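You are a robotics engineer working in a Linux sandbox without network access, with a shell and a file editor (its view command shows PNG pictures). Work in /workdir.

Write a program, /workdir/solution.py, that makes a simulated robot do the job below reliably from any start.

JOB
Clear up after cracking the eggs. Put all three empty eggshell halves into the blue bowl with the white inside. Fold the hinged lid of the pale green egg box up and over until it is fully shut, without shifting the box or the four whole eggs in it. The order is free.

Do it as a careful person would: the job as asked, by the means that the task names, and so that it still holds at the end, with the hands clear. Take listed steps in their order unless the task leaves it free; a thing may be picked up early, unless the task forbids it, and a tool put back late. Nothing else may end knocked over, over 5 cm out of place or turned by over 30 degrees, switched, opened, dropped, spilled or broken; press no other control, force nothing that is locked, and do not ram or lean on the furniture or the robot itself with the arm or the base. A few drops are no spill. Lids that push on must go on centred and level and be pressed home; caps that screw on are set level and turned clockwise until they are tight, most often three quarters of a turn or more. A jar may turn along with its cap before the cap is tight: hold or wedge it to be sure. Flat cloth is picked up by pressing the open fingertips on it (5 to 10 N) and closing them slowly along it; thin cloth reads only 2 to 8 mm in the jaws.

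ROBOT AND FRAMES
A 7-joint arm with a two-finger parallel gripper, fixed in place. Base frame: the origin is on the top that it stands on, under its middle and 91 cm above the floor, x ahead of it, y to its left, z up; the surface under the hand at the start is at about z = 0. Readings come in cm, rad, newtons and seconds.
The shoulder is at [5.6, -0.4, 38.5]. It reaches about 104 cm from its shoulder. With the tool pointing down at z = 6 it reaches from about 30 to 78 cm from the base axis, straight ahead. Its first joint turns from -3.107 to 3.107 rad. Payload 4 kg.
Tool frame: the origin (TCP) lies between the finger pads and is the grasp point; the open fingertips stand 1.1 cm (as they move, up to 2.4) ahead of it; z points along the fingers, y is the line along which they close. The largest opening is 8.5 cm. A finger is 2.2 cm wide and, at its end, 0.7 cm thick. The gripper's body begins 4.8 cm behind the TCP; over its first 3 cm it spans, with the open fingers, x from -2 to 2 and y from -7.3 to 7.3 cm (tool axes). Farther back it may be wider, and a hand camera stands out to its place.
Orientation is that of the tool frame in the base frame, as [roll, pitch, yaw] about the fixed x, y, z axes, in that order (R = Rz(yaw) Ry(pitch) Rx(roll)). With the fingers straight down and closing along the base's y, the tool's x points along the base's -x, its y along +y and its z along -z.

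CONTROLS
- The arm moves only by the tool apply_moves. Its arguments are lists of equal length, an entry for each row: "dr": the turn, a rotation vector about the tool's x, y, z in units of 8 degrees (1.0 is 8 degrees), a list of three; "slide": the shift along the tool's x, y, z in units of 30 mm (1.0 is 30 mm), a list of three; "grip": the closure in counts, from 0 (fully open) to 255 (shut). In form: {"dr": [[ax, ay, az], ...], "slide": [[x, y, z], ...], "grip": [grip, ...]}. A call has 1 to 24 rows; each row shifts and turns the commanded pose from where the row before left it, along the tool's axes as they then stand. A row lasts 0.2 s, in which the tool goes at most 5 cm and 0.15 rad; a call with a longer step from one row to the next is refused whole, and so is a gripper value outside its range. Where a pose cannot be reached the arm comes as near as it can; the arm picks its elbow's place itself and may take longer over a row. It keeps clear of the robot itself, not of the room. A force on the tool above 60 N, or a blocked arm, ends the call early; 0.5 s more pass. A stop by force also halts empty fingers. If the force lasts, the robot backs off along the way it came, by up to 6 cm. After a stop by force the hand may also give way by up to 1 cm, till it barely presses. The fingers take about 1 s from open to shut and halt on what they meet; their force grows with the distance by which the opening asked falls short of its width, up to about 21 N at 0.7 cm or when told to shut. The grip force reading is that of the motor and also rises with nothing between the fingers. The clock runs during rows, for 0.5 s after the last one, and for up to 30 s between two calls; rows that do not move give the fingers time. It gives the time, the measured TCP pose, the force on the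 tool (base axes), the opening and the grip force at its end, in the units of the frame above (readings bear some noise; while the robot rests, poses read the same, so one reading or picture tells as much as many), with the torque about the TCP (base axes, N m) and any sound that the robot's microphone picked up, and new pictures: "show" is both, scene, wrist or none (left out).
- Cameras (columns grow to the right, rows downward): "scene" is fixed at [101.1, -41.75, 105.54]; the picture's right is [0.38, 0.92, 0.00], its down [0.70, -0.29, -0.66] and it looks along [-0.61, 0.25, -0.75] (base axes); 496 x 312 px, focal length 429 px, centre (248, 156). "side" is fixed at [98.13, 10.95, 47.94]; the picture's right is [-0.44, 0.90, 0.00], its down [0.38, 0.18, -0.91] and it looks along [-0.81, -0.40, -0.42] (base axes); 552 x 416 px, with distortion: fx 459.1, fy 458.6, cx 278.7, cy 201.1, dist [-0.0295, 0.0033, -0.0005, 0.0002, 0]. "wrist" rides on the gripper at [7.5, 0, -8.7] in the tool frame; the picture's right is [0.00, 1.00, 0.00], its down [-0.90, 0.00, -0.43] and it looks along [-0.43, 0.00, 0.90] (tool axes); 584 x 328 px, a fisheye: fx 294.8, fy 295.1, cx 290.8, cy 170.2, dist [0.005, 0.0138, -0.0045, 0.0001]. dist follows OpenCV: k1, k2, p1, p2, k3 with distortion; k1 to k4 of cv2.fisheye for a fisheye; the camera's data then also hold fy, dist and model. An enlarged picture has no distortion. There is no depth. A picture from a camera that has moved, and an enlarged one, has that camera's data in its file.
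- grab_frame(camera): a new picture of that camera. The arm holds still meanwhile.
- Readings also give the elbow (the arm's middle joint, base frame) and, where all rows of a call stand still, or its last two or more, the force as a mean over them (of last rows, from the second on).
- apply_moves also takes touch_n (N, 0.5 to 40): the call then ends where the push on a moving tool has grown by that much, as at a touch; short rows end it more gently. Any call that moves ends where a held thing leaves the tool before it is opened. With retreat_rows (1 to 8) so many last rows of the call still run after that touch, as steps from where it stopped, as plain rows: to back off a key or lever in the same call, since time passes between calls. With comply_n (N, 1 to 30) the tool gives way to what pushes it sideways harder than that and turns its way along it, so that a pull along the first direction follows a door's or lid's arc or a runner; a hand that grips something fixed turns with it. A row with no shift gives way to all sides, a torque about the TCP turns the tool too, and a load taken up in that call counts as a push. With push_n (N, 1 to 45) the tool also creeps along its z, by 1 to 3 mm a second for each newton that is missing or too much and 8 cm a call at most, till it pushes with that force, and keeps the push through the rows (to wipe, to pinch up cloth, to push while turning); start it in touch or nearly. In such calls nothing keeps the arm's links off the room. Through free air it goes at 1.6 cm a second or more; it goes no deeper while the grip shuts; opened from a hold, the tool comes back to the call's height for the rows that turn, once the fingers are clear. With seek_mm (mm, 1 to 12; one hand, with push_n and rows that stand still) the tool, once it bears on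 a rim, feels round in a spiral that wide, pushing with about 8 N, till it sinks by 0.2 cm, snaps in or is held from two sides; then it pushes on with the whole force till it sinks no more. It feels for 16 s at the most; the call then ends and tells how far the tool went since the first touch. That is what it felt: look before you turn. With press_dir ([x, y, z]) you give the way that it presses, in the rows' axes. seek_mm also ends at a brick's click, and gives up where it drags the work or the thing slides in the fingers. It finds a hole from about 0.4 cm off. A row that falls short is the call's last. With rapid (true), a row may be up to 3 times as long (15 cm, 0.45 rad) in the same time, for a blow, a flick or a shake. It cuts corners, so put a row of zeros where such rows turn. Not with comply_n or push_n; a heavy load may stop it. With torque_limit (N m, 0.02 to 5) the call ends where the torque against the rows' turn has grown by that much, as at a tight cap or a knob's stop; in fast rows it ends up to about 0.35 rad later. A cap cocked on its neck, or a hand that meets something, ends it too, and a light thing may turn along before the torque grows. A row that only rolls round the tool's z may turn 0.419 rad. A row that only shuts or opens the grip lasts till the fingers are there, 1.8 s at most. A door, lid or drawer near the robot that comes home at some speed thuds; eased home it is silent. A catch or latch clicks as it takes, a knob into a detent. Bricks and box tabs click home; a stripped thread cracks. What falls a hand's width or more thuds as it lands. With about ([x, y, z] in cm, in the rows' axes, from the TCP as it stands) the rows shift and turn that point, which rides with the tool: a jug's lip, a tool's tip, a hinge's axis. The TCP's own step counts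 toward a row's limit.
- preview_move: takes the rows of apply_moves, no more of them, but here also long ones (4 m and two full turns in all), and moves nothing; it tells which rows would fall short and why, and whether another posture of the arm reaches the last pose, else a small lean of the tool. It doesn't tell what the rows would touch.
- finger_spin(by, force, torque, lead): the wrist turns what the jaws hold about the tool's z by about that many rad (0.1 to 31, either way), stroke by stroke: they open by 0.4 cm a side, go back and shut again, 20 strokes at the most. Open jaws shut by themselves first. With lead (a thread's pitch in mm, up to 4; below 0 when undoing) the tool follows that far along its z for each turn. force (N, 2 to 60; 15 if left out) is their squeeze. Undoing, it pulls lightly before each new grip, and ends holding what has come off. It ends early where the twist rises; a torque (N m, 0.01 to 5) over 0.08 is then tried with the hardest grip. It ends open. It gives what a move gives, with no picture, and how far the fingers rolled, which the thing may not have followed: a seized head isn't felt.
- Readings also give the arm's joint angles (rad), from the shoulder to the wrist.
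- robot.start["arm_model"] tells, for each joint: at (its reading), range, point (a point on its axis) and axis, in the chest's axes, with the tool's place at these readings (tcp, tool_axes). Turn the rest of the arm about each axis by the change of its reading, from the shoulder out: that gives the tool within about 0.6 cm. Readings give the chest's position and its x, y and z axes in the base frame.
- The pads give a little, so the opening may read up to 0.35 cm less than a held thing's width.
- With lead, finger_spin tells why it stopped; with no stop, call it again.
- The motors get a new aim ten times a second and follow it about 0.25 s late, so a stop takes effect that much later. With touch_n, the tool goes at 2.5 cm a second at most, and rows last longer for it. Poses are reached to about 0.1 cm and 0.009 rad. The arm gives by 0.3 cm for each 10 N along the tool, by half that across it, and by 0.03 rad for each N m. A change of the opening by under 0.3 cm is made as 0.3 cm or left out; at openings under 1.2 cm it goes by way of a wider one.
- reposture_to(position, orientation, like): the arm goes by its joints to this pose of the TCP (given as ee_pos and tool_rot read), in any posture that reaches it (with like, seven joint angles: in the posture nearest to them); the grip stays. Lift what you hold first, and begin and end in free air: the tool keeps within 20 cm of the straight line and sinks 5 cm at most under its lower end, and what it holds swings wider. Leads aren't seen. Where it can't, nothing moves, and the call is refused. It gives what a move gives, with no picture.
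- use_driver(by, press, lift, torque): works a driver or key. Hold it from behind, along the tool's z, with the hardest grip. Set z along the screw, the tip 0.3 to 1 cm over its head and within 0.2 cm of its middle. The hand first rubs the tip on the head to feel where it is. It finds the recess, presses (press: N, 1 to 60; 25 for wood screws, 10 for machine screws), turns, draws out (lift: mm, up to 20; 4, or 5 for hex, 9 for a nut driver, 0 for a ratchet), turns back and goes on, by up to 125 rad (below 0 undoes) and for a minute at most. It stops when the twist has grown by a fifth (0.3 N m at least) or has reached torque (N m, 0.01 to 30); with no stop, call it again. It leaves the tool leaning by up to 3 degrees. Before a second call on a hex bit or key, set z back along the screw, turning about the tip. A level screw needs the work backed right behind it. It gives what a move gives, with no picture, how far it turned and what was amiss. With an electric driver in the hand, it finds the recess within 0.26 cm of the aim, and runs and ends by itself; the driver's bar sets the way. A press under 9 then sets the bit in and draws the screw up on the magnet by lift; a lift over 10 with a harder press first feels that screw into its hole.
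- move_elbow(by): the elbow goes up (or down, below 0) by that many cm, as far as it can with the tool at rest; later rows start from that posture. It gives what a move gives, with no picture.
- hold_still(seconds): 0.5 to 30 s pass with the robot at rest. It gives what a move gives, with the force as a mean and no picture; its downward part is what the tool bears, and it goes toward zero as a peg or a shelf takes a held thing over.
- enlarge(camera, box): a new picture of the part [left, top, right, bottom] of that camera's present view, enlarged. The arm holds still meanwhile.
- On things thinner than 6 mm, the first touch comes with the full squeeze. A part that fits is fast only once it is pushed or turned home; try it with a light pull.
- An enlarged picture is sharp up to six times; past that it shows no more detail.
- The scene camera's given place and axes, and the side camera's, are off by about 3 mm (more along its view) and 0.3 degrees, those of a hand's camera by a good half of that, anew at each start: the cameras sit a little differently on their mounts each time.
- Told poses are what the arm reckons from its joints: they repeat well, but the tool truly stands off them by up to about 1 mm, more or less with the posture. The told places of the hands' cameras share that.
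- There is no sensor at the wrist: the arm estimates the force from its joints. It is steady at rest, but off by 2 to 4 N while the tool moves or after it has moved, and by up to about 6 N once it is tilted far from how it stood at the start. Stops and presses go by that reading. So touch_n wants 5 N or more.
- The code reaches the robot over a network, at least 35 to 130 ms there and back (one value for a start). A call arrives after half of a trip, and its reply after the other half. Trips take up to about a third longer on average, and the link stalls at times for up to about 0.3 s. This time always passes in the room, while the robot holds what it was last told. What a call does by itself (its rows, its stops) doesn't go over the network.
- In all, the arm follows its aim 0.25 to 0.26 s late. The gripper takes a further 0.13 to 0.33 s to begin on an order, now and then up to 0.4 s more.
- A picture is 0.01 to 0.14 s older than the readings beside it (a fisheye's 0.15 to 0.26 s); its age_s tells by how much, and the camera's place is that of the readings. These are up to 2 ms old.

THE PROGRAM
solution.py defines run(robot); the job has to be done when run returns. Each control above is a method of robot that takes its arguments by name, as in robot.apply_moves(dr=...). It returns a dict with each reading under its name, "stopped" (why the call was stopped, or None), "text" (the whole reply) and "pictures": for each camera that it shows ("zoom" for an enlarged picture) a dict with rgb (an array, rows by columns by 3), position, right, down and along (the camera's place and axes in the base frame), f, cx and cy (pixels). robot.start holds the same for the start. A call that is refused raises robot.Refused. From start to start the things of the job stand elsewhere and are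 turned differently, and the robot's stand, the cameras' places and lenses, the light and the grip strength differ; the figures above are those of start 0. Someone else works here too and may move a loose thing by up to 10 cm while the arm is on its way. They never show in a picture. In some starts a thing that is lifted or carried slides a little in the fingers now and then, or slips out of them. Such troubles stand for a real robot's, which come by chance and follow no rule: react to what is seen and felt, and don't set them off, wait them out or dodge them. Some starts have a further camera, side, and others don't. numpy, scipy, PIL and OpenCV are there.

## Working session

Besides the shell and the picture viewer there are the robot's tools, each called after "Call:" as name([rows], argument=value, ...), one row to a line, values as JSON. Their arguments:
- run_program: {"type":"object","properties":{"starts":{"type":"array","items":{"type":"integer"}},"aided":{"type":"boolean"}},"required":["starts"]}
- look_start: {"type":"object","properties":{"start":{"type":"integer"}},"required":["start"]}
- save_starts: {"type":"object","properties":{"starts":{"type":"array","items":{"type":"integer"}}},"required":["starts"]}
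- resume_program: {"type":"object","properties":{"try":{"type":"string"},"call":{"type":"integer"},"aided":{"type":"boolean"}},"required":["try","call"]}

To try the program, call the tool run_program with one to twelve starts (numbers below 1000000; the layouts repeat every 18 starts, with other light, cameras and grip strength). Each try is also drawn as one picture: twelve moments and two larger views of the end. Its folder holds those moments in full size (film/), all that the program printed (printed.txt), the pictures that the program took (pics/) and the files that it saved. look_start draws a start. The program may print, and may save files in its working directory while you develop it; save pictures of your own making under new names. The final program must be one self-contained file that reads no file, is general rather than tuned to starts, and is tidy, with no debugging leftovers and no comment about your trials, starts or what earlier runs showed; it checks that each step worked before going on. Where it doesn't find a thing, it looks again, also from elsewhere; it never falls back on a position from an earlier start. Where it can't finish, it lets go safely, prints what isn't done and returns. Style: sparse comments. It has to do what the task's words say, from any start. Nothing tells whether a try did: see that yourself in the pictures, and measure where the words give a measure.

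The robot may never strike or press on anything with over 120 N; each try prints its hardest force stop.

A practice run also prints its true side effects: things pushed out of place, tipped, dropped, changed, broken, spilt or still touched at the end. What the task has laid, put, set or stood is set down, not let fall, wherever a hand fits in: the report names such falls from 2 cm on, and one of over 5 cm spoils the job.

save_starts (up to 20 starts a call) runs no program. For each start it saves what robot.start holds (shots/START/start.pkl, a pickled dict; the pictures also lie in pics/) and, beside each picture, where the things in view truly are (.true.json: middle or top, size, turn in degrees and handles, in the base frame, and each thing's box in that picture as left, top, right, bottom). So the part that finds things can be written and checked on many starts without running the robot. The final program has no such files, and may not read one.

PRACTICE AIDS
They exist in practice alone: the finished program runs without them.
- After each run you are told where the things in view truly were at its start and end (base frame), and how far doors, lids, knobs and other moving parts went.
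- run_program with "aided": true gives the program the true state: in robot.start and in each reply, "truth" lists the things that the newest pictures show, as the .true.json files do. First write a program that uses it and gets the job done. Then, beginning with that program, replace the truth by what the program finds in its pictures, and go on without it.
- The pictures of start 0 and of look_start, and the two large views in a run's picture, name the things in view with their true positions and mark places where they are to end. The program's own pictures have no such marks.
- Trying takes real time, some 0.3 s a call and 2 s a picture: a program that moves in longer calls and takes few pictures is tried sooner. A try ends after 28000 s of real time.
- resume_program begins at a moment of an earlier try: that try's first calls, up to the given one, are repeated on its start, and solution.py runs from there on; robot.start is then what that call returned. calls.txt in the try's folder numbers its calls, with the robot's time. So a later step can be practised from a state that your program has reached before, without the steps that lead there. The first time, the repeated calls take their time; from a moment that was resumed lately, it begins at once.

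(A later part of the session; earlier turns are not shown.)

Call:
run_program(starts=[1012,1015,1010,1016,1019,1020,1021,1022], aided=true)

```text
start 1012: the program ran to its end; ended at 606 s after 598 calls; force stops 0; side effects: none; picture: runs/023_start1012/film.png
truly, at the start (base frame, cm): egg shell middle [36.7, -31.3, 3.7], turned -46.0 degrees; egg bowl middle [4.6, -32.6, 3.4], turned -48.0 degrees; egg shell middle [22.0, -18.8, 1.3], turned 52.0 degrees; egg shell middle [31.9, -16.5, 1.4], turned 61.0 degrees; egg box lid middle [14.7, -41.6, 4.1], turned to 150.0 degrees (shut 0.0, open 150.0); cane syrup bottle flip lid middle [-11.7, -40.6, 17.1], turned to -0.0 degrees (shut 0.0, open 150.0); measuring jug middle [-4.2, -52.3, 7.3], turned -25.0 degrees; cane syrup bottle middle [-11.7, -40.7, 8.3], turned -145.0 degrees; kitchen roll middle [-21.2, -55.2, 11.5], turned 135.0 degrees; dial middle [10.6, -62.9, 4.8], turned to 0.0 degrees (shut 0.0, open 355.0); egg middle [17.3, -51.3, 3.2], turned 99.0 degrees; lid middle [-4.2, -73.5, 9.5], turned 145.0 degrees; kitchen timer middle [10.6, -62.9, 1.7], turned 165.0 degrees; egg middle [20.9, -47.8, 3.1], turned -140.0 degrees; egg middle [20.8, -54.8, 3.1], turned 40.0 degrees; egg middle [24.4, -51.3, 3.2], turned 160.0 degrees
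truly, at the end (base frame, cm): egg shell middle [6.5, -31.7, 2.7], turned -1.0 degrees; egg bowl middle [4.7, -32.5, 3.4], turned -49.0 degrees; egg shell middle [2.6, -31.1, 2.2], turned 69.0 degrees; egg shell middle [3.8, -35.1, 2.4], turned -65.0 degrees; egg box lid middle [22.6, -49.5, 5.9], turned to -0.0 degrees (shut 0.0, open 150.0); batter ladle middle [34.5, 5.8, 3.0], turned -135.0 degrees; batter bowl middle [55.4, 17.9, 4.5], turned 135.0 degrees; paper towel middle [43.3, -3.2, 0.0], its own corners [[57.8, 3.3, 0.0], [45.9, 12.4, 0.0], [28.8, -9.8, 0.0], [40.8, -18.9, 0.0]], 100% lying open; waffle iron lid middle [57.6, -20.2, 19.5], turned to 122.0 degrees (shut 0.0, open 122.0)
truly, parts that move: egg box lid turns from 0 (shut) to 150 (open) degrees: 150 at the start, -0 to 150 on the way, -0 at the end; cane syrup bottle flip lid turns from 0 (shut) to 150 (open) degrees: -0 at the start, -0 to -0 on the way, -0 at the end; dial turns from 0 (shut) to 355 (open) degrees: 0 at the start, 0 to 0 on the way, 0 at the end; waffle iron lid turns from 0 (shut) to 122 (open) degrees: 122 at the start, 122 to 122 on the way, 122 at the end
Looking again: the shell is not in the fingers
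Looking again: the shell is not in the fingers
The shells are in the bowl and the egg box is shut.

start 1015: the program ran to its end; ended at 615 s after 597 calls; force stops 0; side effects: none; picture: runs/023_start1015/film.png
truly, at the start (base frame, cm): egg shell middle [34.1, -44.9, 3.7], turned 49.0 degrees; egg bowl middle [0.0, -33.4, 3.4], turned -42.0 degrees; egg shell middle [5.4, -22.7, 1.3], turned -41.0 degrees; egg shell middle [18.1, -25.9, 1.4], turned 70.0 degrees; egg box lid middle [11.2, -45.2, 4.1], turned to 150.0 degrees (shut 0.0, open 150.0); cane syrup bottle flip lid middle [-15.2, -44.2, 17.1], turned to -0.0 degrees (shut 0.0, open 150.0); cane syrup bottle middle [-15.2, -44.2, 8.3], turned -145.0 degrees; kitchen roll middle [-24.7, -58.7, 11.5], turned 135.0 degrees; measuring jug middle [-7.8, -55.9, 7.3], turned -25.0 degrees; egg middle [13.7, -54.8, 3.2], turned 99.0 degrees; lid middle [-7.8, -77.1, 9.5], turned 145.0 degrees; dial middle [7.1, -66.5, 4.8], turned to 0.0 degrees (shut 0.0, open 355.0); egg middle [17.3, -51.3, 3.1], turned -140.0 degrees; kitchen timer middle [7.1, -66.5, 1.7], turned 165.0 degrees; baking powder tin middle [-7.8, -77.1, 5.0], turned 145.0 degrees
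truly, at the end (base frame, cm): egg shell middle [0.7, -31.3, 2.3], turned 17.0 degrees; egg bowl middle [-0.2, -33.3, 3.4], turned -40.0 degrees; egg shell middle [-2.5, -32.9, 2.6], turned 94.0 degrees; egg shell middle [0.5, -35.6, 2.3], turned 102.0 degrees; egg box lid middle [19.1, -53.1, 5.9], turned to -0.0 degrees (shut 0.0, open 150.0); batter bowl middle [51.8, 14.4, 4.5], turned 135.0 degrees; batter ladle middle [31.0, 2.3, 3.0], turned -135.0 degrees; paper towel middle [39.8, -6.8, 0.0], its own corners [[54.2, -0.2, 0.0], [42.3, 8.9, 0.0], [25.3, -13.3, 0.0], [37.2, -22.4, 0.0]], 100% lying open; waffle iron lid middle [54.1, -23.7, 19.5], turned to 122.0 degrees (shut 0.0, open 122.0)
truly, parts that move: egg box lid turns from 0 (shut) to 150 (open) degrees: 150 at the start, -0 to 150 on the way, -0 at the end; cane syrup bottle flip lid turns from 0 (shut) to 150 (open) degrees: -0 at the start, -0 to -0 on the way, -0 at the end; dial turns from 0 (shut) to 355 (open) degrees: 0 at the start, 0 to 0 on the way, 0 at the end; waffle iron lid turns from 0 (shut) to 122 (open) degrees: 122 at the start, 122 to 122 on the way, 122 at the end
Looking again: the shell is not in the fingers
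Looking again: the shell is not in the fingers
The shells are in the bowl and the egg box is shut.

start 1010: the program ran to its end; ended at 644 s after 596 calls; force stops 0; side effects: none; picture: runs/023_start1010/film.png
truly, at the start (base frame, cm): egg shell middle [51.9, -6.5, 3.7], turned 122.0 degrees; egg bowl middle [20.3, -23.3, 3.4], turned -40.0 degrees; egg shell middle [24.2, 0.2, 1.3], turned -128.0 degrees; egg shell middle [35.5, -5.7, 1.4], turned -57.0 degrees; egg box lid middle [39.8, -24.0, 4.1], turned to 150.0 degrees (shut 0.0, open 150.0); waffle iron lid middle [55.0, 21.5, 19.5], turned to 122.0 degrees (shut 0.0, open 122.0); cutting board middle [51.5, 3.8, 1.1], turned 178.0 degrees; dishcloth middle [49.8, 10.1, 2.8], its own corners [[57.8, 17.1, 2.5], [42.8, 17.8, 2.5], [42.4, 17.2, 3.1], [57.5, 16.9, 3.1]], 53% lying open; egg middle [53.5, -24.0, 3.2], turned -155.0 degrees; egg middle [48.5, -24.0, 3.1], turned -95.0 degrees; waffle iron plug middle [76.5, -14.7, 6.2], turned 180.0 degrees; egg box middle [51.0, -24.0, 1.7], turned 90.0 degrees; waffle iron cord middle [69.3, 7.4, 0.5]; egg middle [53.4, -29.1, 3.1], turned 85.0 degrees; egg middle [48.5, -29.1, 3.2], turned 144.0 degrees
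truly, at the end (base frame, cm): egg shell middle [18.9, -21.2, 2.3], turned 113.0 degrees; egg bowl middle [20.3, -23.3, 3.4], turned -40.0 degrees; egg shell middle [22.6, -22.8, 2.2], turned -95.0 degrees; egg shell middle [19.2, -25.5, 2.2], turned 75.0 degrees; egg box lid middle [51.0, -24.0, 5.9], turned to -0.0 degrees (shut 0.0, open 150.0); waffle iron lid middle [55.0, 21.5, 19.5], turned to 122.0 degrees (shut 0.0, open 122.0); dishcloth middle [49.8, 10.1, 2.8], its own corners [[57.8, 17.1, 2.5], [42.8, 17.8, 2.5], [42.4, 17.2, 3.1], [57.5, 16.9, 3.1]], 53% lying open; paper towel middle [32.9, 23.3, 0.0], its own corners [[38.5, 38.2, 0.0], [23.7, 36.2, 0.0], [27.3, 8.5, 0.0], [42.2, 10.5, 0.0]], 100% lying open; cutting board middle [51.5, 3.8, 1.1], turned 178.0 degrees; batter ladle middle [20.3, 23.5, 3.0], turned -90.0 degrees
truly, parts that move: egg box lid turns from 0 (shut) to 150 (open) degrees: 150 at the start, -0 to 150 on the way, -0 at the end; waffle iron lid turns from 0 (shut) to 122 (open) degrees: 122 at the start, 122 to 122 on the way, 122 at the end; cane syrup bottle flip lid turns from 0 (shut) to 150 (open) degrees: -0 at the start, -0 to -0 on the way, -0 at the end; dial turns from 0 (shut) to 355 (open) degrees: 0 at the start, 0 to 0 on the way, 0 at the end
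Looking again: the shell is not in the fingers
Looking again: the shell is not in the fingers
The shells are in the bowl and the egg box is shut.

start 1016: the program ran to its end; ended at 643 s after 643 calls; force stops 0; side effects: none; picture: runs/023_start1016/film.png
truly, at the start (base frame, cm): egg shell middle [45.2, -2.6, 3.7], turned -117.0 degrees; egg bowl middle [22.9, -23.3, 3.4], turned 28.0 degrees; egg shell middle [24.5, 1.9, 1.3], turned -112.0 degrees; egg shell middle [19.9, -5.5, 1.4], turned -69.0 degrees; egg box lid middle [39.9, -24.0, 4.1], turned to 150.0 degrees (shut 0.0, open 150.0); waffle iron lid middle [55.0, 21.5, 19.5], turned to 122.0 degrees (shut 0.0, open 122.0); dishcloth middle [49.8, 10.1, 2.8], its own corners [[57.8, 17.1, 2.5], [42.8, 17.8, 2.5], [42.4, 17.2, 3.1], [57.5, 16.9, 3.1]], 53% lying open; cutting board middle [51.5, 3.8, 1.1], turned 178.0 degrees; egg middle [48.5, -24.0, 3.1], turned -95.0 degrees; egg middle [53.5, -24.0, 3.2], turned -155.0 degrees; egg box middle [51.0, -24.0, 1.7], turned 90.0 degrees; waffle iron cord middle [69.3, 7.5, 0.5]
truly, at the end (base frame, cm): egg shell middle [22.9, -21.8, 2.4], turned 171.0 degrees; egg bowl middle [22.9, -23.3, 3.4], turned 28.0 degrees; egg shell middle [22.2, -25.6, 2.2], turned -62.0 degrees; egg shell middle [25.2, -24.1, 2.3], turned 106.0 degrees; egg box lid middle [51.0, -24.0, 5.9], turned to -0.0 degrees (shut 0.0, open 150.0); waffle iron lid middle [55.0, 21.5, 19.5], turned to 122.0 degrees (shut 0.0, open 122.0); batter ladle middle [20.3, 23.5, 3.0], turned -90.0 degrees; paper towel middle [32.9, 23.3, 0.0], its own corners [[38.5, 38.2, 0.0], [23.6, 36.2, 0.0], [27.3, 8.5, 0.0], [42.2, 10.5, 0.0]], 100% lying open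; batter bowl middle [26.5, 46.8, 4.5], turned 180.0 degrees; dishcloth middle [49.8, 10.1, 2.8], its own corners [[57.8, 17.1, 2.5], [42.8, 17.8, 2.5], [42.4, 17.2, 3.1], [57.5, 16.9, 3.1]], 53% lying open
truly, parts that move: egg box lid turns from 0 (shut) to 150 (open) degrees: 150 at the start, -0 to 150 on the way, -0 at the end; waffle iron lid turns from 0 (shut) to 122 (open) degrees: 122 at the start, 122 to 122 on the way, 122 at the end; cane syrup bottle flip lid turns from 0 (shut) to 150 (open) degrees: -0 at the start, -0 to -0 on the way, -0 at the end; dial turns from 0 (shut) to 355 (open) degrees: 0 at the start, 0 to 0 on the way, 0 at the end
Looking again: the shell is not in the fingers
Looking again: the shell is not in the fingers
The shells are in the bowl and the egg box is shut.

start 1019: the program ran to its end; ended at 865 s after 900 calls; force stops 0; side effects: syrup tipped; syrup poured by the flow law (a stand-in: does not count); spilled 164 ml or g; syrup was pushed out of place; syrup lid was changed; something was spilt; picture: runs/023_start1019/film.png
truly, at the start (base frame, cm): egg shell middle [45.8, -7.7, 3.7], turned 129.0 degrees; egg bowl middle [25.1, -21.3, 3.4], turned 6.0 degrees; egg shell middle [32.2, -8.5, 1.3], turned -108.0 degrees; egg shell middle [20.4, 1.5, 1.4], turned 144.0 degrees; egg box lid middle [39.8, -24.0, 4.1], turned to 150.0 degrees (shut 0.0, open 150.0); egg middle [53.5, -24.0, 3.2], turned -155.0 degrees; egg middle [48.5, -24.0, 3.1], turned -95.0 degrees; egg box middle [51.0, -24.0, 1.7], turned 90.0 degrees; egg middle [53.4, -29.1, 3.1], turned 85.0 degrees; egg middle [48.5, -29.1, 3.2], turned 144.0 degrees; waffle iron lid middle [55.0, 21.5, 19.5], turned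 to 122.0 degrees (shut 0.0, open 122.0); waffle iron plug middle [76.5, -14.7, 6.2], turned 180.0 degrees; cutting board middle [51.5, 3.8, 1.1], turned 178.0 degrees; dishcloth middle [49.8, 10.1, 2.8], its own corners [[57.8, 17.1, 2.5], [42.8, 17.8, 2.5], [42.4, 17.2, 3.1], [57.5, 16.9, 3.1]], 53% lying open; dial middle [52.0, -42.0, 4.8], turned to 0.0 degrees (shut 0.0, open 355.0)
truly, at the end (base frame, cm): egg shell middle [23.0, -19.8, 2.3], turned -80.0 degrees; egg bowl middle [25.1, -21.3, 3.4], turned 6.0 degrees; egg shell middle [25.3, -23.8, 2.1], turned 56.0 degrees; egg shell middle [27.0, -20.6, 2.3], turned -16.0 degrees; egg box lid middle [51.0, -24.0, 5.9], turned to -0.0 degrees (shut 0.0, open 150.0); cane syrup bottle flip lid middle [-1.6, -41.1, 3.5], turned to 67.4 degrees (shut 0.0, open 150.0); cane syrup bottle middle [8.5, -41.5, 2.2]
truly, parts that move: egg box lid turns from 0 (shut) to 150 (open) degrees: 150 at the start, -0 to 150 on the way, -0 at the end; waffle iron lid turns from 0 (shut) to 122 (open) degrees: 122 at the start, 122 to 122 on the way, 122 at the end; dial turns from 0 (shut) to 355 (open) degrees: 0 at the start, 0 to 0 on the way, 0 at the end; cane syrup bottle flip lid turns from 0 (shut) to 150 (open) degrees: -0 at the start, -0 to 79.6 on the way, 67.4 at the end
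Looking again: the shell is not in the fingers
Looking again: the shell is not where it was
Looking again: the fingers met something beside the shell
Looking again: the shell is not where it was
Looking again: the shell is not in the fingers
The shells are in the bowl and the egg box is shut.

start 1020: the program ran to its end; ended at 612 s after 596 calls; force stops 0; side effects: none; picture: runs/023_start1020/film.png
truly, at the start (base frame, cm): egg shell middle [46.6, -5.4, 3.7], turned 139.0 degrees; egg bowl middle [15.3, -21.5, 3.4], turned -11.0 degrees; egg shell middle [26.4, 5.1, 1.3], turned -100.0 degrees; egg shell middle [34.3, 4.1, 1.4], turned 76.0 degrees; egg box lid middle [39.8, -24.0, 4.1], turned to 150.0 degrees (shut 0.0, open 150.0); waffle iron lid middle [55.0, 21.5, 19.5], turned to 122.0 degrees (shut 0.0, open 122.0); cutting board middle [51.5, 3.8, 1.1], turned 178.0 degrees; dishcloth middle [49.8, 10.1, 2.8], its own corners [[57.8, 17.1, 2.5], [42.8, 17.8, 2.5], [42.4, 17.2, 3.1], [57.5, 16.9, 3.1]], 53% lying open; waffle iron plug middle [76.5, -14.7, 6.2], turned 180.0 degrees; egg middle [53.5, -24.0, 3.2], turned -155.0 degrees; egg middle [48.5, -24.0, 3.1], turned -95.0 degrees; waffle iron cord middle [69.3, 7.4, 0.5]; egg box middle [51.0, -24.0, 1.7], turned 90.0 degrees; egg middle [53.4, -29.1, 3.1], turned 85.0 degrees; egg middle [48.5, -29.1, 3.2], turned 144.0 degrees
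truly, at the end (base frame, cm): egg shell middle [14.4, -19.0, 2.4], turned 11.0 degrees; egg bowl middle [15.3, -21.5, 3.4], turned -10.0 degrees; egg shell middle [17.8, -21.9, 2.1], turned 75.0 degrees; egg shell middle [13.7, -23.6, 2.3], turned -161.0 degrees; egg box lid middle [51.0, -24.1, 5.9], turned to -0.0 degrees (shut 0.0, open 150.0); waffle iron lid middle [55.0, 21.5, 19.5], turned to 122.0 degrees (shut 0.0, open 122.0); dishcloth middle [49.8, 10.1, 2.8], its own corners [[57.8, 17.1, 2.5], [42.8, 17.8, 2.5], [42.4, 17.2, 3.1], [57.5, 16.9, 3.1]], 53% lying open; paper towel middle [32.9, 23.3, 0.0], its own corners [[38.5, 38.2, 0.0], [23.7, 36.2, 0.0], [27.3, 8.5, 0.0], [42.2, 10.5, 0.0]], 100% lying open; cutting board middle [51.5, 3.8, 1.1], turned 178.0 degrees; batter ladle middle [20.3, 23.5, 3.0], turned -90.0 degrees
truly, parts that move: egg box lid turns from 0 (shut) to 150 (open) degrees: 150 at the start, -0 to 150 on the way, -0 at the end; waffle iron lid turns from 0 (shut) to 122 (open) degrees: 122 at the start, 122 to 122 on the way, 122 at the end; cane syrup bottle flip lid turns from 0 (shut) to 150 (open) degrees: -0 at the start, -0 to -0 on the way, -0 at the end; dial turns from 0 (shut) to 355 (open) degrees: 0 at the start, 0 to 0 on the way, 0 at the end
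Looking again: the shell is not in the fingers
Looking again: the shell is not in the fingers
The shells are in the bowl and the egg box is shut.

start 1021: the program ran to its end; ended at 789 s after 869 calls; force stops 0; side effects: none; picture: runs/023_start1021/film.png
truly, at the start (base frame, cm): egg shell middle [41.4, -12.5, 3.7], turned 31.0 degrees; egg bowl middle [16.7, -26.9, 3.4], turned 70.0 degrees; egg shell middle [16.5, -11.1, 1.3], turned 18.0 degrees; egg shell middle [26.4, -5.8, 1.4], turned -172.0 degrees; egg box lid middle [34.8, -29.0, 4.1], turned to 150.0 degrees (shut 0.0, open 150.0); egg middle [48.5, -29.0, 3.2], turned -155.0 degrees; egg middle [43.5, -29.0, 3.1], turned -95.0 degrees; egg box middle [46.0, -29.0, 1.7], turned 90.0 degrees; egg middle [48.4, -34.1, 3.1], turned 85.0 degrees; waffle iron plug middle [71.5, -19.7, 6.2], turned 180.0 degrees; egg middle [43.5, -34.1, 3.2], turned 144.0 degrees; cutting board middle [46.5, -1.2, 1.1], turned 178.0 degrees; dishcloth middle [44.8, 5.1, 2.8], its own corners [[52.8, 12.1, 2.5], [37.8, 12.8, 2.5], [37.4, 12.2, 3.1], [52.5, 11.9, 3.1]], 53% lying open; waffle iron lid middle [50.0, 16.5, 19.5], turned to 122.0 degrees (shut 0.0, open 122.0); dial middle [47.0, -47.0, 4.8], turned to 0.0 degrees (shut 0.0, open 355.0); waffle iron cord middle [64.3, 2.4, 0.5]
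truly, at the end (base frame, cm): egg shell middle [15.7, -25.0, 2.3], turned 132.0 degrees; egg bowl middle [16.7, -26.9, 3.4], turned 70.0 degrees; egg shell middle [17.9, -19.7, 1.4], turned -95.0 degrees; egg shell middle [18.6, -27.2, 2.2], turned 62.0 degrees; egg box lid middle [45.0, -29.8, 5.9], turned to -0.0 degrees (shut 0.0, open 150.0); cane syrup bottle flip lid middle [15.4, -47.0, 17.1], turned to -0.0 degrees (shut 0.0, open 150.0); cane syrup bottle middle [15.5, -47.0, 8.3], turned -100.0 degrees
truly, parts that move: egg box lid turns from 0 (shut) to 150 (open) degrees: 150 at the start, -0 to 150 on the way, -0 at the end; waffle iron lid turns from 0 (shut) to 122 (open) degrees: 122 at the start, 122 to 122 on the way, 122 at the end; dial turns from 0 (shut) to 355 (open) degrees: 0 at the start, 0 to 0 on the way, 0 at the end; cane syrup bottle flip lid turns from 0 (shut) to 150 (open) degrees: -0 at the start, -0 to -0 on the way, -0 at the end
Looking again: the shell is not in the fingers
Looking again: the shell is not in the fingers
Not done: 1 of the shells not in the bowl

start 1022: the program ran to its end; ended at 680 s after 630 calls; force stops 0; side effects: egg shell was pushed out of place; picture: runs/023_start1022/film.png
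truly, at the start (base frame, cm): egg shell middle [48.4, -6.8, 3.7], turned -81.0 degrees; egg bowl middle [22.0, -24.0, 3.4], turned -59.0 degrees; egg shell middle [17.5, 6.6, 1.3], turned -144.0 degrees; egg shell middle [18.9, -9.6, 1.4], turned 71.0 degrees; egg box lid middle [39.8, -24.0, 4.1], turned to 150.0 degrees (shut 0.0, open 150.0); cane syrup bottle flip lid middle [20.4, -42.0, 17.1], turned to -0.0 degrees (shut 0.0, open 150.0); cane syrup bottle middle [20.5, -42.0, 8.3], turned -100.0 degrees; kitchen roll middle [24.0, -59.0, 11.5], turned 180.0 degrees; measuring jug middle [34.0, -45.0, 7.3], turned 20.0 degrees
truly, at the end (base frame, cm): egg shell middle [20.6, -26.2, 2.2], turned 136.0 degrees; egg bowl middle [22.0, -24.0, 3.4], turned -59.0 degrees; egg shell middle [24.6, -24.3, 2.2], turned -86.0 degrees; egg box lid middle [51.0, -24.0, 5.9], turned to -0.0 degrees (shut 0.0, open 150.0); waffle iron lid middle [55.0, 21.5, 19.5], turned to 122.0 degrees (shut 0.0, open 122.0); dishcloth middle [49.8, 10.1, 2.8], its own corners [[57.8, 17.1, 2.5], [42.8, 17.8, 2.5], [42.4, 17.2, 3.1], [57.5, 16.9, 3.1]], 53% lying open; paper towel middle [32.9, 23.3, 0.0], its own corners [[38.5, 38.2, 0.0], [23.7, 36.2, 0.0], [27.3, 8.5, 0.0], [42.2, 10.5, 0.0]], 100% lying open; cutting board middle [51.5, 3.8, 1.1], turned 178.0 degrees; batter ladle middle [20.3, 23.5, 3.0], turned -90.0 degrees
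truly, parts that move: egg box lid turns from 0 (shut) to 150 (open) degrees: 150 at the start, -0 to 150 on the way, -0 at the end; cane syrup bottle flip lid turns from 0 (shut) to 150 (open) degrees: -0 at the start, -0 to -0 on the way, -0 at the end; dial turns from 0 (shut) to 355 (open) degrees: 0 at the start, 0 to 0 on the way, 0 at the end; waffle iron lid turns from 0 (shut) to 122 (open) degrees: 122 at the start, 122 to 122 on the way, 122 at the end
Looking again: the shell is not in the fingers
Looking again: the shell is not in the fingers
Looking again: the shell is not in the fingers
The shells are in the bowl and the egg box is shut.
```

```bash
cd /workdir && cat > dev/lg.sh <<'EOF'
#!/bin/sh
# compact log: lg.sh run [width]
grep -vE "PIC$|^  T |= (mount_error|fit_box|lid_gap|find_bowl)" /workdir/runs/$1/log.txt | sed -E 's/ q \[[^]]*\]//; s/ +/ /g' | awk '/repos/{r=$0; if ($0 ~ /\| *$/ && $0 ~ /, (39|4[0-9])\.[0-9]+\]/) next} {print}' | cut -c1-${2:-170}
EOF
chmod +x dev/lg.sh; dev/lg.sh 023_start1019 | grep -n DROP; dev/lg.sh 023_start1019 | awk '/DROP/{f=1} f' | grep -v "find_shells.*R.*R" | head -90
```

```text
90:DROP [ 40.47 -10.59 21.03]
221:DROP [ 25.04 -38.16 20.97]
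DROP [ 40.47 -10.59 21.03]
227 apply 1 t 234.9 [40.47, -10.59, 21.02] F [1.1, -0.4, 0.2] w 3.4 0.0 | 
 ~ egg shell [ 26.5 -39.4 1.7] 80
 = plan_set_down P[ 23.41 -19.62 3.8 ]z[-0.05 0.05 -1. ]
228 repos 0 t 237.2 [23.78, -20.12, 21.0] F [0.7, 0.1, -0.1] w 3.4 0.1 | 
229 repos 0 t 239.0 [28.23, -25.18, 38.45] F [1.5, 1.9, -1.9] w 3.4 0.0 | 
230 apply 1 t 240.6 [28.22, -25.17, 38.42] F [0.8, 0.2, -0.7] w 8.51 0.0 | 
231 repos 0 t 244.1 [-6.59, -31.12, 38.39] F [0.4, 0.3, 0.7] w 8.51 0.1 | 
237 repos 0 t 247.0 [4.27, -33.5, 38.37] F [0.0, 0.2, -1.1] w 8.48 0.0 | 
243 repos 0 t 249.7 [15.27, -32.31, 38.39] F [-1.5, 0.1, -0.3] w 8.51 0.0 | 
249 repos 0 t 252.8 [25.25, -27.48, 38.42] F [-0.3, -0.7, -0.9] w 8.51 0.0 | 
255 repos 0 t 255.6 [33.19, -19.72, 38.4] F [0.0, -1.5, 0.2] w 8.51 0.0 | 
261 repos 0 t 258.4 [38.09, -9.77, 38.38] F [2.0, -0.6, -0.8] w 8.51 0.0 | 
267 repos 0 t 261.2 [39.5, 1.22, 38.38] F [-0.3, -1.1, 0.1] w 8.51 0.0 | 
273 repos 0 t 264.0 [37.28, 12.07, 38.38] F [0.3, -1.1, -1.5] w 8.51 0.1 | 
 = inspect Sh[20.19 1.37 3.15]2.86
 = inspect Sh[31.9 -8.45 2.71]2.49
279 repos 0 t 280.2 [36.75, -13.19, 38.41] F [-0.6, -0.4, 0.4] w 8.51 0.1 | 
283 repos 0 t 283.0 [30.45, -22.98, 38.39] F [1.3, 2.4, -1.1] w 8.51 0.0 | 
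287 repos 0 t 285.8 [21.1, -29.97, 38.34] F [2.6, 1.0, -0.3] w 8.51 0.1 | 
291 repos 0 t 288.6 [9.96, -33.36, 38.42] F [1.6, -0.3, -0.4] w 8.51 0.1 | 
295 repos 0 t 291.4 [-1.65, -32.65, 38.44] F [2.5, 1.5, 0.0] w 8.51 0.1 | 
 = find_shells [R[ 25.77 -39.16 1.68]0.69]
 = inspect Sh[ 25.77 -39.16 1.68]2.12
 = SCENE S box B[ 45.27 -23.96 0.73 0. ] bowl [ 24.92 -21.3 6.7 ] loose [[ 25.77 -39.16 1.68] [31.9 -8.45 2.71] [20.19 1.37 3.15]] binned []
 = plan_grasp P[ 25.77 -39.16 2.6 ]z[ 0. -0. -1.]
299 repos 0 t 295.9 [21.14, -30.0, 38.4] F [-0.3, 0.2, 0.2] w 8.51 0.0 | 
300 apply 1 t 297.3 [21.12, -29.96, 38.38] F [-0.3, 0.2, -1.0] w 6.2 0.0 | 
301 repos 0 t 301.7 [25.73, -39.18, 21.01] F [0.0, -0.2, 1.1] w 6.2 0.0 | 
302 apply 3 t 302.9 [25.71, -39.44, 12.02] F [-3.4, -0.7, 11.9] w 6.86 4.0 | 
 = find_shells []
306 apply 4 t 305.4 [25.85, -39.12, 20.68] F [-1.0, -0.6, -3.1] w 6.24 1.0 | 
307 repos 0 t 309.9 [21.13, -29.96, 38.39] F [0.6, -1.1, -1.3] w 6.2 0.0 | 
308 apply 1 t 311.3 [21.13, -29.96, 38.39] F [0.7, -1.1, -1.3] w 8.48 0.0 | 
309 repos 0 t 314.2 [-6.57, -31.13, 38.38] F [2.3, -0.6, -0.5] w 8.48 0.0 | 
315 repos 0 t 317.1 [4.25, -33.49, 38.43] F [-1.8, 0.2, -0.2] w 8.51 0.1 | 
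321 repos 0 t 319.8 [15.28, -32.26, 38.42] F [-1.1, -0.2, -0.7] w 8.48 0.1 | 
327 repos 0 t 322.8 [25.32, -27.47, 38.42] F [-0.8, -1.4, -0.7] w 8.48 0.0 | 
333 repos 0 t 325.6 [33.13, -19.7, 38.4] F [0.4, -0.9, -0.6] w 8.48 0.1 | 
339 repos 0 t 328.4 [38.08, -9.74, 38.39] F [0.3, -1.7, -1.8] w 8.51 0.1 | 
345 repos 0 t 331.3 [39.55, 1.2, 38.49] F [-1.1, -0.9, -0.5] w 8.51 0.0 | 
351 repos 0 t 334.1 [37.28, 12.07, 38.38] F [1.1, -0.4, -2.1] w 8.48 0.1 | 
 = inspect Sh[20.19 1.37 3.15]2.86
 = inspect Sh[31.9 -8.45 2.71]2.49
357 repos 0 t 350.9 [36.85, -13.25, 38.4] F [-0.5, 1.1, -1.0] w 8.48 0.0 | 
361 repos 0 t 353.7 [30.39, -23.05, 38.37] F [1.4, 0.6, -0.9] w 8.48 0.1 | 
365 repos 0 t 356.6 [21.15, -29.95, 38.37] F [0.3, 0.5, -0.8] w 8.48 0.1 | 
369 repos 0 t 359.3 [9.96, -33.34, 38.38] F [1.5, -0.5, -0.4] w 8.51 0.1 | 
373 repos 0 t 362.2 [-1.65, -32.66, 38.4] F [0.9, -1.1, 0.5] w 8.48 0.1 | 
 = find_shells [R[ 25.73 -39.13 1.9 ]0.70]
 = inspect Sh[ 25.73 -39.13 1.9 ]2.05
 = SCENE S box B[ 45.35 -23.79 0.4 0. ] bowl [ 24.88 -21.32 6.7 ] loose [[ 25.73 -39.13 1.9 ] [31.9 -8.45 2.71] [20.19 1.37 3.15]] binned []
 = plan_grasp P[ 25.69 -39.05 2.6 ]z[ 0.05 -0.09 -0.99]
377 repos 0 t 366.6 [21.16, -29.92, 38.37] F [-0.9, -0.9, 0.6] w 8.51 0.1 | 
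378 apply 1 t 367.9 [21.14, -29.93, 38.37] F [-0.9, -1.0, 0.7] w 6.2 0.0 | 
379 repos 0 t 370.2 [25.28, -38.24, 20.97] F [-0.3, -0.3, 0.1] w 6.2 0.1 | 
380 apply 3 t 371.3 [25.31, -38.09, 11.57] F [2.5, 1.6, 4.6] w 6.24 0.0 | 
 = find_shells [R[ 25.85 -39.12 1.9 ]0.54]
384 apply 1 t 373.3 [25.57, -38.47, 9.45] F [0.4, 4.8, 11.3] w 6.24 1.5 | 
385 apply 18 6 t 374.6 [25.49, -38.52, 9.46] F [1.4, 1.8, 9.7] w 6.24 1.2 | stopped in row 3: the force on the tool changed by as much as was asked; the commanded pose no
386 apply 1 t 375.3 [25.35, -38.46, 9.81] F [0.7, 0.8, 2.8] w 6.2 0.4 | 
387 apply 19 6 t 376.5 [25.37, -38.47, 9.76] F [1.3, 1.8, 4.5] w 6.24 0.5 | stopped in row 3: the force on the tool changed by as much as was asked; the commanded pose no
388 apply 4 t 378.0 [24.92, -37.67, 20.83] F [0.5, -0.6, -1.3] w 6.2 0.1 | 
389 repos 0 t 380.2 [21.03, -29.93, 38.45] F [2.2, 0.2, -2.0] w 6.2 0.0 | 
390 apply 1 t 381.6 [21.06, -29.98, 38.44] F [1.1, 0.1, -0.4] w 8.51 0.1 | 
391 repos 0 t 384.5 [-6.53, -31.1, 38.37] F [1.4, 1.0, 1.4] w 8.51 0.0 | 
397 repos 0 t 387.5 [4.28, -33.48, 38.39] F [-1.4, -1.2, -0.5] w 8.48 0.0 | 
403 repos 0 t 390.5 [15.26, -32.22, 38.37] F [-0.6, 0.5, -1.2] w 8.51 0.0 | 
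409 repos 0 t 393.5 [25.29, -27.41, 38.35] F [-1.6, -0.3, -0.9] w 8.51 0.1 | 
415 repos 0 t 396.4 [33.18, -19.64, 38.39] F [-1.7, -1.6, -1.9] w 8.51 0.1 | 
421 repos 0 t 399.2 [38.12, -9.77, 38.4] F [0.4, -2.4, -2.4] w 8.51 0.0 | 
427 repos 0 t 402.0 [39.52, 1.17, 38.38] F [0.2, -2.1, -1.1] w 8.51 0.0 | 
433 repos 0 t 404.8 [37.36, 12.08, 38.39] F [0.3, -3.1, 0.2] w 8.51 0.0 | 
 = inspect Sh[20.19 1.37 3.15]2.86
 = inspect Sh[31.9 -8.45 2.71]2.49
439 repos 0 t 421.5 [36.78, -13.25, 38.4] F [1.0, 0.3, -2.4] w 8.51 0.1 | 
443 repos 0 t 424.2 [30.41, -23.09, 38.39] F [2.1, 1.4, -1.2] w 8.51 0.1 | 
447 repos 0 t 427.1 [21.03, -29.96, 38.34] F [3.0, 0.9, -0.3] w 8.51 0.2 | 
451 repos 0 t 429.8 [9.84, -33.35, 38.4] F [2.1, 0.4, 0.6] w 8.51 0.1 | 
455 repos 0 t 432.7 [-1.72, -32.62, 38.38] F [2.0, 1.4, -0.1] w 8.51 0.0 | 
 = find_shells [R[ 25.74 -39.13 1.93]0.71]
 = inspect Sh[ 25.74 -39.13 1.93]2.10
 = SCENE S box B[ 45.32 -23.82 0.8 0. ] bowl [ 24.94 -21.3 6.7 ] loose [[ 25.74 -39.13 1.93] [31.9 -8.45 2.71] [20.19 1.37 3.15]] binned []
 = plan_grasp P[ 25.74 -39.13 2.6 ]z[-0. 0. -1.]
459 repos 0 t 437.2 [21.15, -29.96, 38.4] F [-0.3, -0.1, -0.9] w 8.51 0.0 | 
460 apply 1 t 438.6 [21.14, -29.97, 38.4] F [-0.4, 0.0, -0.9] w 6.2 0.0 | 
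461 repos 0 t 442.4 [25.77, -39.14, 20.97] F [-0.4, 0.0, 2.2] w 6.2 0.1 | 
462 apply 3 t 443.7 [25.76, -39.12, 11.76] F [-0.8, 1.3, 4.4] w 6.77 0.0 | 
 = find_shells []
466 apply 4 t 447.0 [25.66, -39.15, 20.89] F [0.6, 0.2, -0.5] w 6.93 1.3 | 
```

View /workdir/runs/023_start1019/film.png

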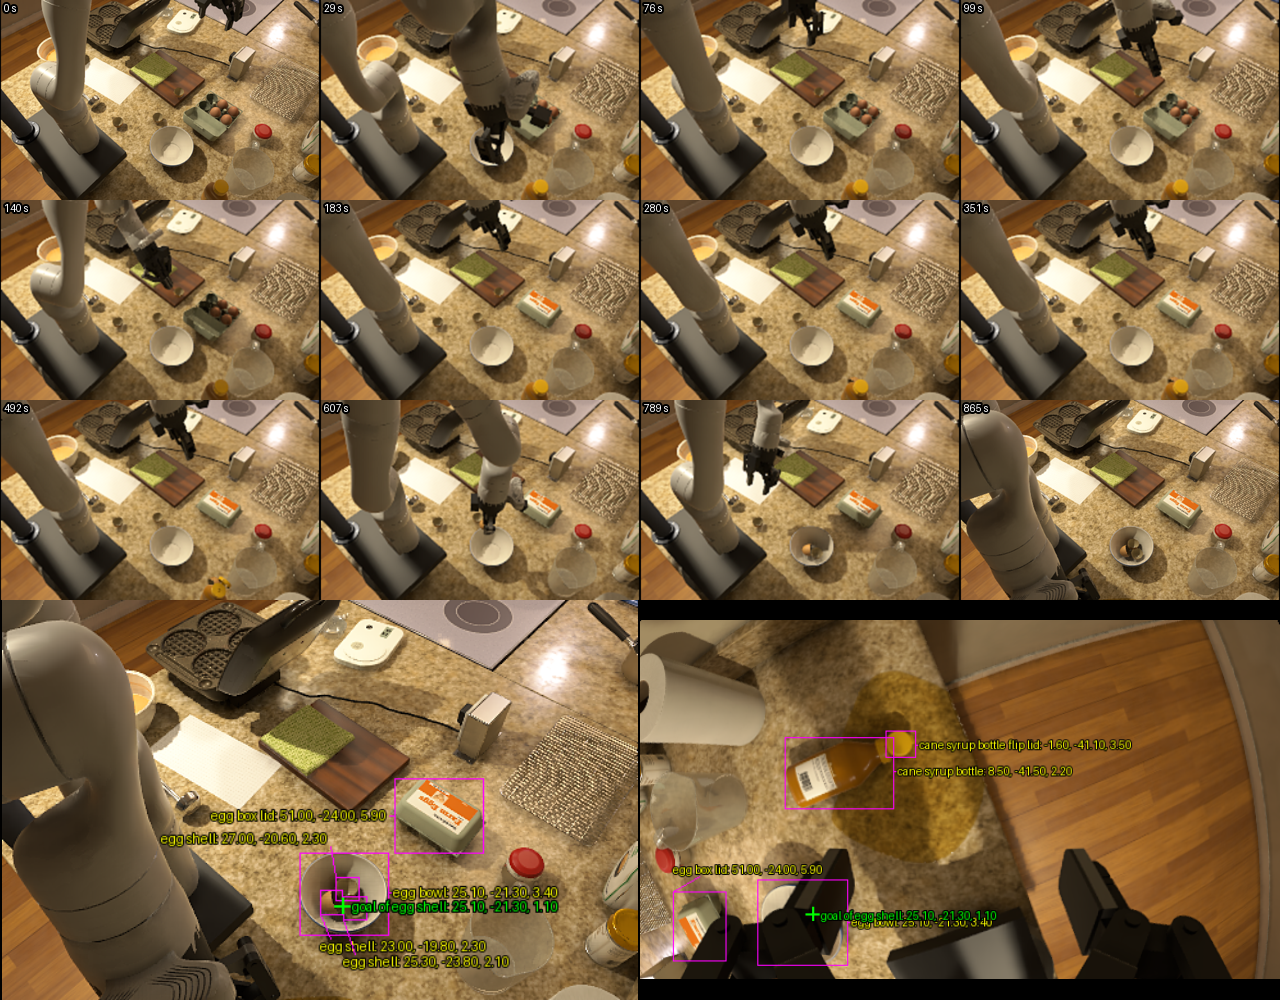

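```bash
cd /workdir && sed -i 's/awk .*| cut/grep -vE "repos.* (3[6-9]|4[0-9])\\.[0-9]+\\] F.*\\| $|= inspect|R\\[.*R\\[| w 8\\.[45].*\\| $" | cut/' dev/lg.sh && cat dev/lg.sh && dev/lg.sh 023_start1022 150 | awk '/DROP/{f=1} f' | grep -E "DROP|~|SCENE|find_sh|plan_gr|stopped|heard" | head -60
```

```text
#!/bin/sh
# compact log: lg.sh run [width]
grep -vE "PIC$|^  T |= (mount_error|fit_box|lid_gap|find_bowl)" /workdir/runs/$1/log.txt | sed -E 's/ q \[[^]]*\]//; s/ +/ /g' | grep -vE "repos.* (3[6-9]|4[0-9])\.[0-9]+\] F.*\| $|= inspect|R\[.*R\[| w 8\.[45].*\| $" | cut -c1-${2:-170}
DROP [22.52 -6.34 20.93]
 ~ egg shell [24.3 -8.1 1.4] 39
 ~ egg shell [24. -8.1 1.4] 35
 = SCENE S box B[ 45.76 -23.99 -0.13 0. ] bowl [ 21.92 -24.13 6.7 ] loose [[24. -7.62 1.46] [18.91 -9.72 2.75]] binned [[ 20.51 -21.98 3. ]]
 = plan_grasp P[24.17 -7.7 2.58]z[-0.19 0.08 -0.98]
 = find_shells [R[23.97 -7.53 1.46]0.55]
 ~ egg shell [25.7 -8.7 19.9] 41
 ~ egg shell [ 23.6 -24.3 2.2] 4
 = find_shells []
 = SCENE S box B[ 45.87 -23.91 -0.67 0. ] bowl [ 21.94 -24.11 6.7 ] loose [[18.91 -9.72 2.75]] binned [[ 20.44 -22.04 3.75] [ 23.64 -24.41 3.4 ]]
 = plan_grasp P[19.14 -9.89 3.11]z[-0.25 0.19 -0.95]
 = find_shells [R[18.89 -9.69 2.75]0.69]
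 ~ egg shell [ 21.1 -11.2 19.4] 0
463 apply 1 t 505.8 [21.33, -11.51, 21.03] F [-1.3, -0.8, 1.3] w 5.54 0.1 | ['heard: thud']
 ~ egg shell [ 32.6 -16.1 2.9] 94
DROP [ 21.33 -11.51 21.03]
 ~ egg shell [ 32.6 -13.1 1.5] 46
 ~ egg shell [ 32.7 -12.6 1.4] 57
 = find_shells [R[ 33.31 -12.52 1.7 ]0.63]
 = find_shells []
 = SCENE S box B[ 45.76 -24.02 0.27 0. ] bowl [ 22.01 -24.13 6.7 ] loose [[ 33.31 -12.52 1.7 ]] binned [[ 23.65 -24.43 3.42] [ 20.44 -21.98 2.82]]
 = plan_grasp P[ 33.31 -12.52 2.6 ]z[-0. -0. -1.]
 = find_shells [R[ 33.07 -12.28 1.7 ]0.59]
 ~ egg shell [ 32.6 -12.5 19.7] 60
 ~ egg shell [ 20.6 -26.4 19.7] 60
 ~ egg shell [ 20.6 -26.2 9.5] 60
572 apply 20 6 t 623.6 [20.45, -25.92, 5.95] F [-1.8, -1.8, 2.9] w 3.86 19.4 | stopped in row 14: the force on the tool changed by as much as was aske
 ~ egg shell [ 20.6 -26.4 4.7] 61
 ~ egg shell [ 20.5 -26.3 5.2] 61
574 apply 10 6 t 626.5 [20.52, -25.76, 4.41] F [-1.1, -0.9, 1.4] w 3.86 19.3 | stopped in row 7: the force on the tool changed by as much as was asked
 ~ egg shell [ 24.6 -24.3 2.2] 6
 ~ egg shell [ 20.6 -26.3 3.1] 60
 ~ egg shell [ 20.6 -26.2 3.7] 60
576 apply 6 6 t 629.0 [20.49, -25.73, 3.88] F [-1.2, -0.6, 2.7] w 3.86 19.4 | stopped in row 5: the force on the tool changed by as much as was asked;
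 ~ egg shell [ 20.6 -26.2 2.6] 59
 ~ egg shell [ 20.6 -26.3 2.9] 60
 ~ egg shell [ 20.6 -26.2 2.2] 57
 = SCENE S box B[ 45.76 -23.99 0.07 0. ] bowl [ 22.01 -24.11 6.7 ] loose [] binned [[ 24.57 -24.25 3.42] [ 20.47 -22.45 2.49] [ 20.32 -26.18 2.15]]
```

```bash
cd /workdir && sleep 1; dev/lg.sh 023_start1021 190 | grep -E "DROP|~|SCENE|plan_|stopped|heard" | head -70
```

```text
 ~ egg shell [ 41.4 -12.5 3.7] 0
 ~ egg bowl [ 16.7 -26.9 3.4] 0
 ~ egg shell [ 16.5 -11.1 1.3] 0
 ~ egg shell [26.4 -5.8 1.4] 0
 ~ egg box lid [ 34.8 -29. 4.1] 150.0
 ~ egg box [ 46. -29. 1.7] 0
 = SCENE S box B[ 40.3 -28.83 0. 150. ] bowl [ 16.61 -26.74 6.7 ] loose [[ 41.04 -12.41 5.21] [ 16.26 -11. 2.94] [26.22 -5.74 3.09]] binned []
 = plan_lid 1
 ~ egg box lid [ 39.1 -29.8 9.2] 78.0
 ~ egg box [ 45.6 -29.2 1.7] 0
161 apply 21 12 t 160.2 [48.15, -26.2, 11.08] F [-0.7, -2.6, -0.9] w 0.17 0.1 | ['heard: click']
 ~ egg box lid [ 45. -29.8 5.9] -0.0
 ~ egg box [ 44.9 -29.8 1.7] 0
162 apply 15 6 t 162.9 [48.19, -26.26, 9.47] F [-0.2, -3.8, 0.2] w 0.13 0.0 | stopped in row 11: the force on the tool changed by as much as was asked; the commanded pose now lies on the row
 = SCENE S box B[ 39.98 -29.01 -3.73 0. ] bowl [ 16.57 -26.74 6.7 ] loose [[ 41.04 -12.41 5.21] [ 16.26 -11. 2.94] [26.22 -5.74 3.09]] binned []
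 = plan_grasp P[ 41.04 -12.41 5.61]z[-0. -0. -1.]
 ~ egg shell [ 41.4 -12.6 19.3] 9
 = plan_set_down P[ 15.75 -24.68 3.79]z[-0.05 0.13 -0.99]
 ~ egg shell [ 34.2 -16.5 19.2] 8
226 apply 1 t 232.6 [33.92, -16.18, 20.95] F [2.0, -0.1, -0.3] w 5.56 0.0 | ['heard: thud']
 ~ egg shell [ 33.2 -11.4 1.8] 64
DROP [ 33.92 -16.18 20.95]
 ~ egg shell [ 31.9 -10.7 1.5] 42
 = plan_set_down P[ 15.75 -24.68 3.79]z[-0.05 0.13 -0.99]
 ~ egg shell [ 31.8 -10.4 1.5] 57
 = SCENE S box B[ 39.45 -29.67 2.47 0. ] bowl [ 16.61 -26.76 6.7 ] loose [[31.26 -9.28 3. ] [ 16.26 -11. 2.94] [26.22 -5.74 3.09]] binned []
 = plan_grasp P[31.26 -9.28 3.4 ]z[-0. -0. -1.]
 ~ egg shell [ 31.8 -10.4 19. ] 57
 = plan_set_down P[ 15.8 -24.7 3.79]z[-0.05 0.13 -0.99]
 ~ egg shell [ 16.4 -26.3 18.9] 49
 ~ egg shell [ 16.2 -25.7 8.6] 49
315 apply 20 6 t 317.1 [15.83, -24.69, 4.34] F [-0.3, 0.0, 1.5] w 3.97 19.5 | stopped in row 18: the force on the tool changed by as much as was asked; the commanded pose now lies on the row
 ~ egg shell [ 15.9 -25.1 2.3] 50
 ~ egg shell [ 16. -25.1 2.9] 50
317 apply 6 6 t 319.2 [15.82, -24.7, 4.33] F [0.1, -1.9, 1.7] w 3.97 19.3 | stopped in row 4: the force on the tool changed by as much as was asked; the commanded pose now lies on the row's 
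 ~ egg shell [ 15.9 -25.1 2.3] 50
 ~ egg shell [ 16. -25.1 2.6] 50
 ~ egg shell [ 15.8 -25.2 2.3] 35
 = SCENE S box B[ 39.48 -30.17 8.67 0. ] bowl [ 16.54 -26.7 6.7 ] loose [[ 16.26 -11. 2.94] [26.22 -5.74 3.09]] binned [[ 15.46 -24.66 2.74]]
 = plan_grasp P[ 16.44 -11.2 3.29]z[-0.21 0.23 -0.95]
 ~ egg shell [ 18.4 -13. 19. ] 1
 = plan_set_down P[ 18.86 -27.05 3.8 ]z[ 0. 0. -1.]
382 apply 1 t 383.1 [18.37, -13.16, 21.04] F [-0.4, -1.8, -2.0] w 5.56 0.1 | ['heard: thud']
 ~ egg shell [ 17.9 -19.7 1.5] 41
DROP [ 18.37 -13.16 21.04]
 = plan_set_down P[ 18.86 -27.05 3.8 ]z[ 0. 0. -1.]
 = SCENE S box B[ 39.48 -30.6 11.87 0. ] bowl [ 16.54 -26.76 6.7 ] loose [[26.22 -5.74 3.09]] binned [[ 15.44 -24.62 2.55]]
 = plan_grasp P[26.27 -5.89 3.47]z[-0.06 0.16 -0.98]
 ~ egg shell [27. -7.2 18.9] 0
 = plan_set_down P[ 18.87 -27.11 3.8 ]z[ 0. 0. -1.]
 ~ egg shell [ 18.6 -26.9 18.9] 10
 ~ egg shell [ 18.9 -27.2 8.9] 10
511 apply 21 6 t 509.4 [19.19, -27.44, 4.31] F [0.4, -0.1, 1.5] w 3.93 19.9 | stopped in row 19: the force on the tool changed by as much as was asked; the commanded pose now lies on the row
 ~ egg shell [ 18.9 -27.2 2.3] 10
 ~ egg shell [ 18.8 -27.2 2.9] 10
513 apply 6 6 t 511.4 [19.18, -27.46, 4.29] F [0.6, 0.1, 0.6] w 3.93 19.2 | stopped in row 4: the force on the tool changed by as much as was asked; the commanded pose now lies on the row's 
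 ~ egg shell [ 18.9 -27.2 2.3] 10
 ~ egg shell [ 18.9 -27.2 2.6] 10
 ~ egg shell [ 18.6 -27.2 2.2] 0
 = SCENE S box B[ 39.4 -30.65 11.87 0. ] bowl [ 16.59 -26.72 6.7 ] loose [] binned [[ 18.48 -27.14 3.59] [ 15.16 -24.36 2.76]]
 = SCENE S box B[ 39.34 -30.62 12.8 0. ] bowl [ 16.63 -26.74 6.7 ] loose [] binned [[ 18.48 -27.1 3.54] [ 15.32 -24.32 2.42]]
 = SCENE S box B[ 39.43 -30.6 12.33 0. ] bowl [ 16.52 -26.76 6.7 ] loose [] binned [[ 18.46 -27.1 3.54] [ 15.26 -24.37 2.44]]
```

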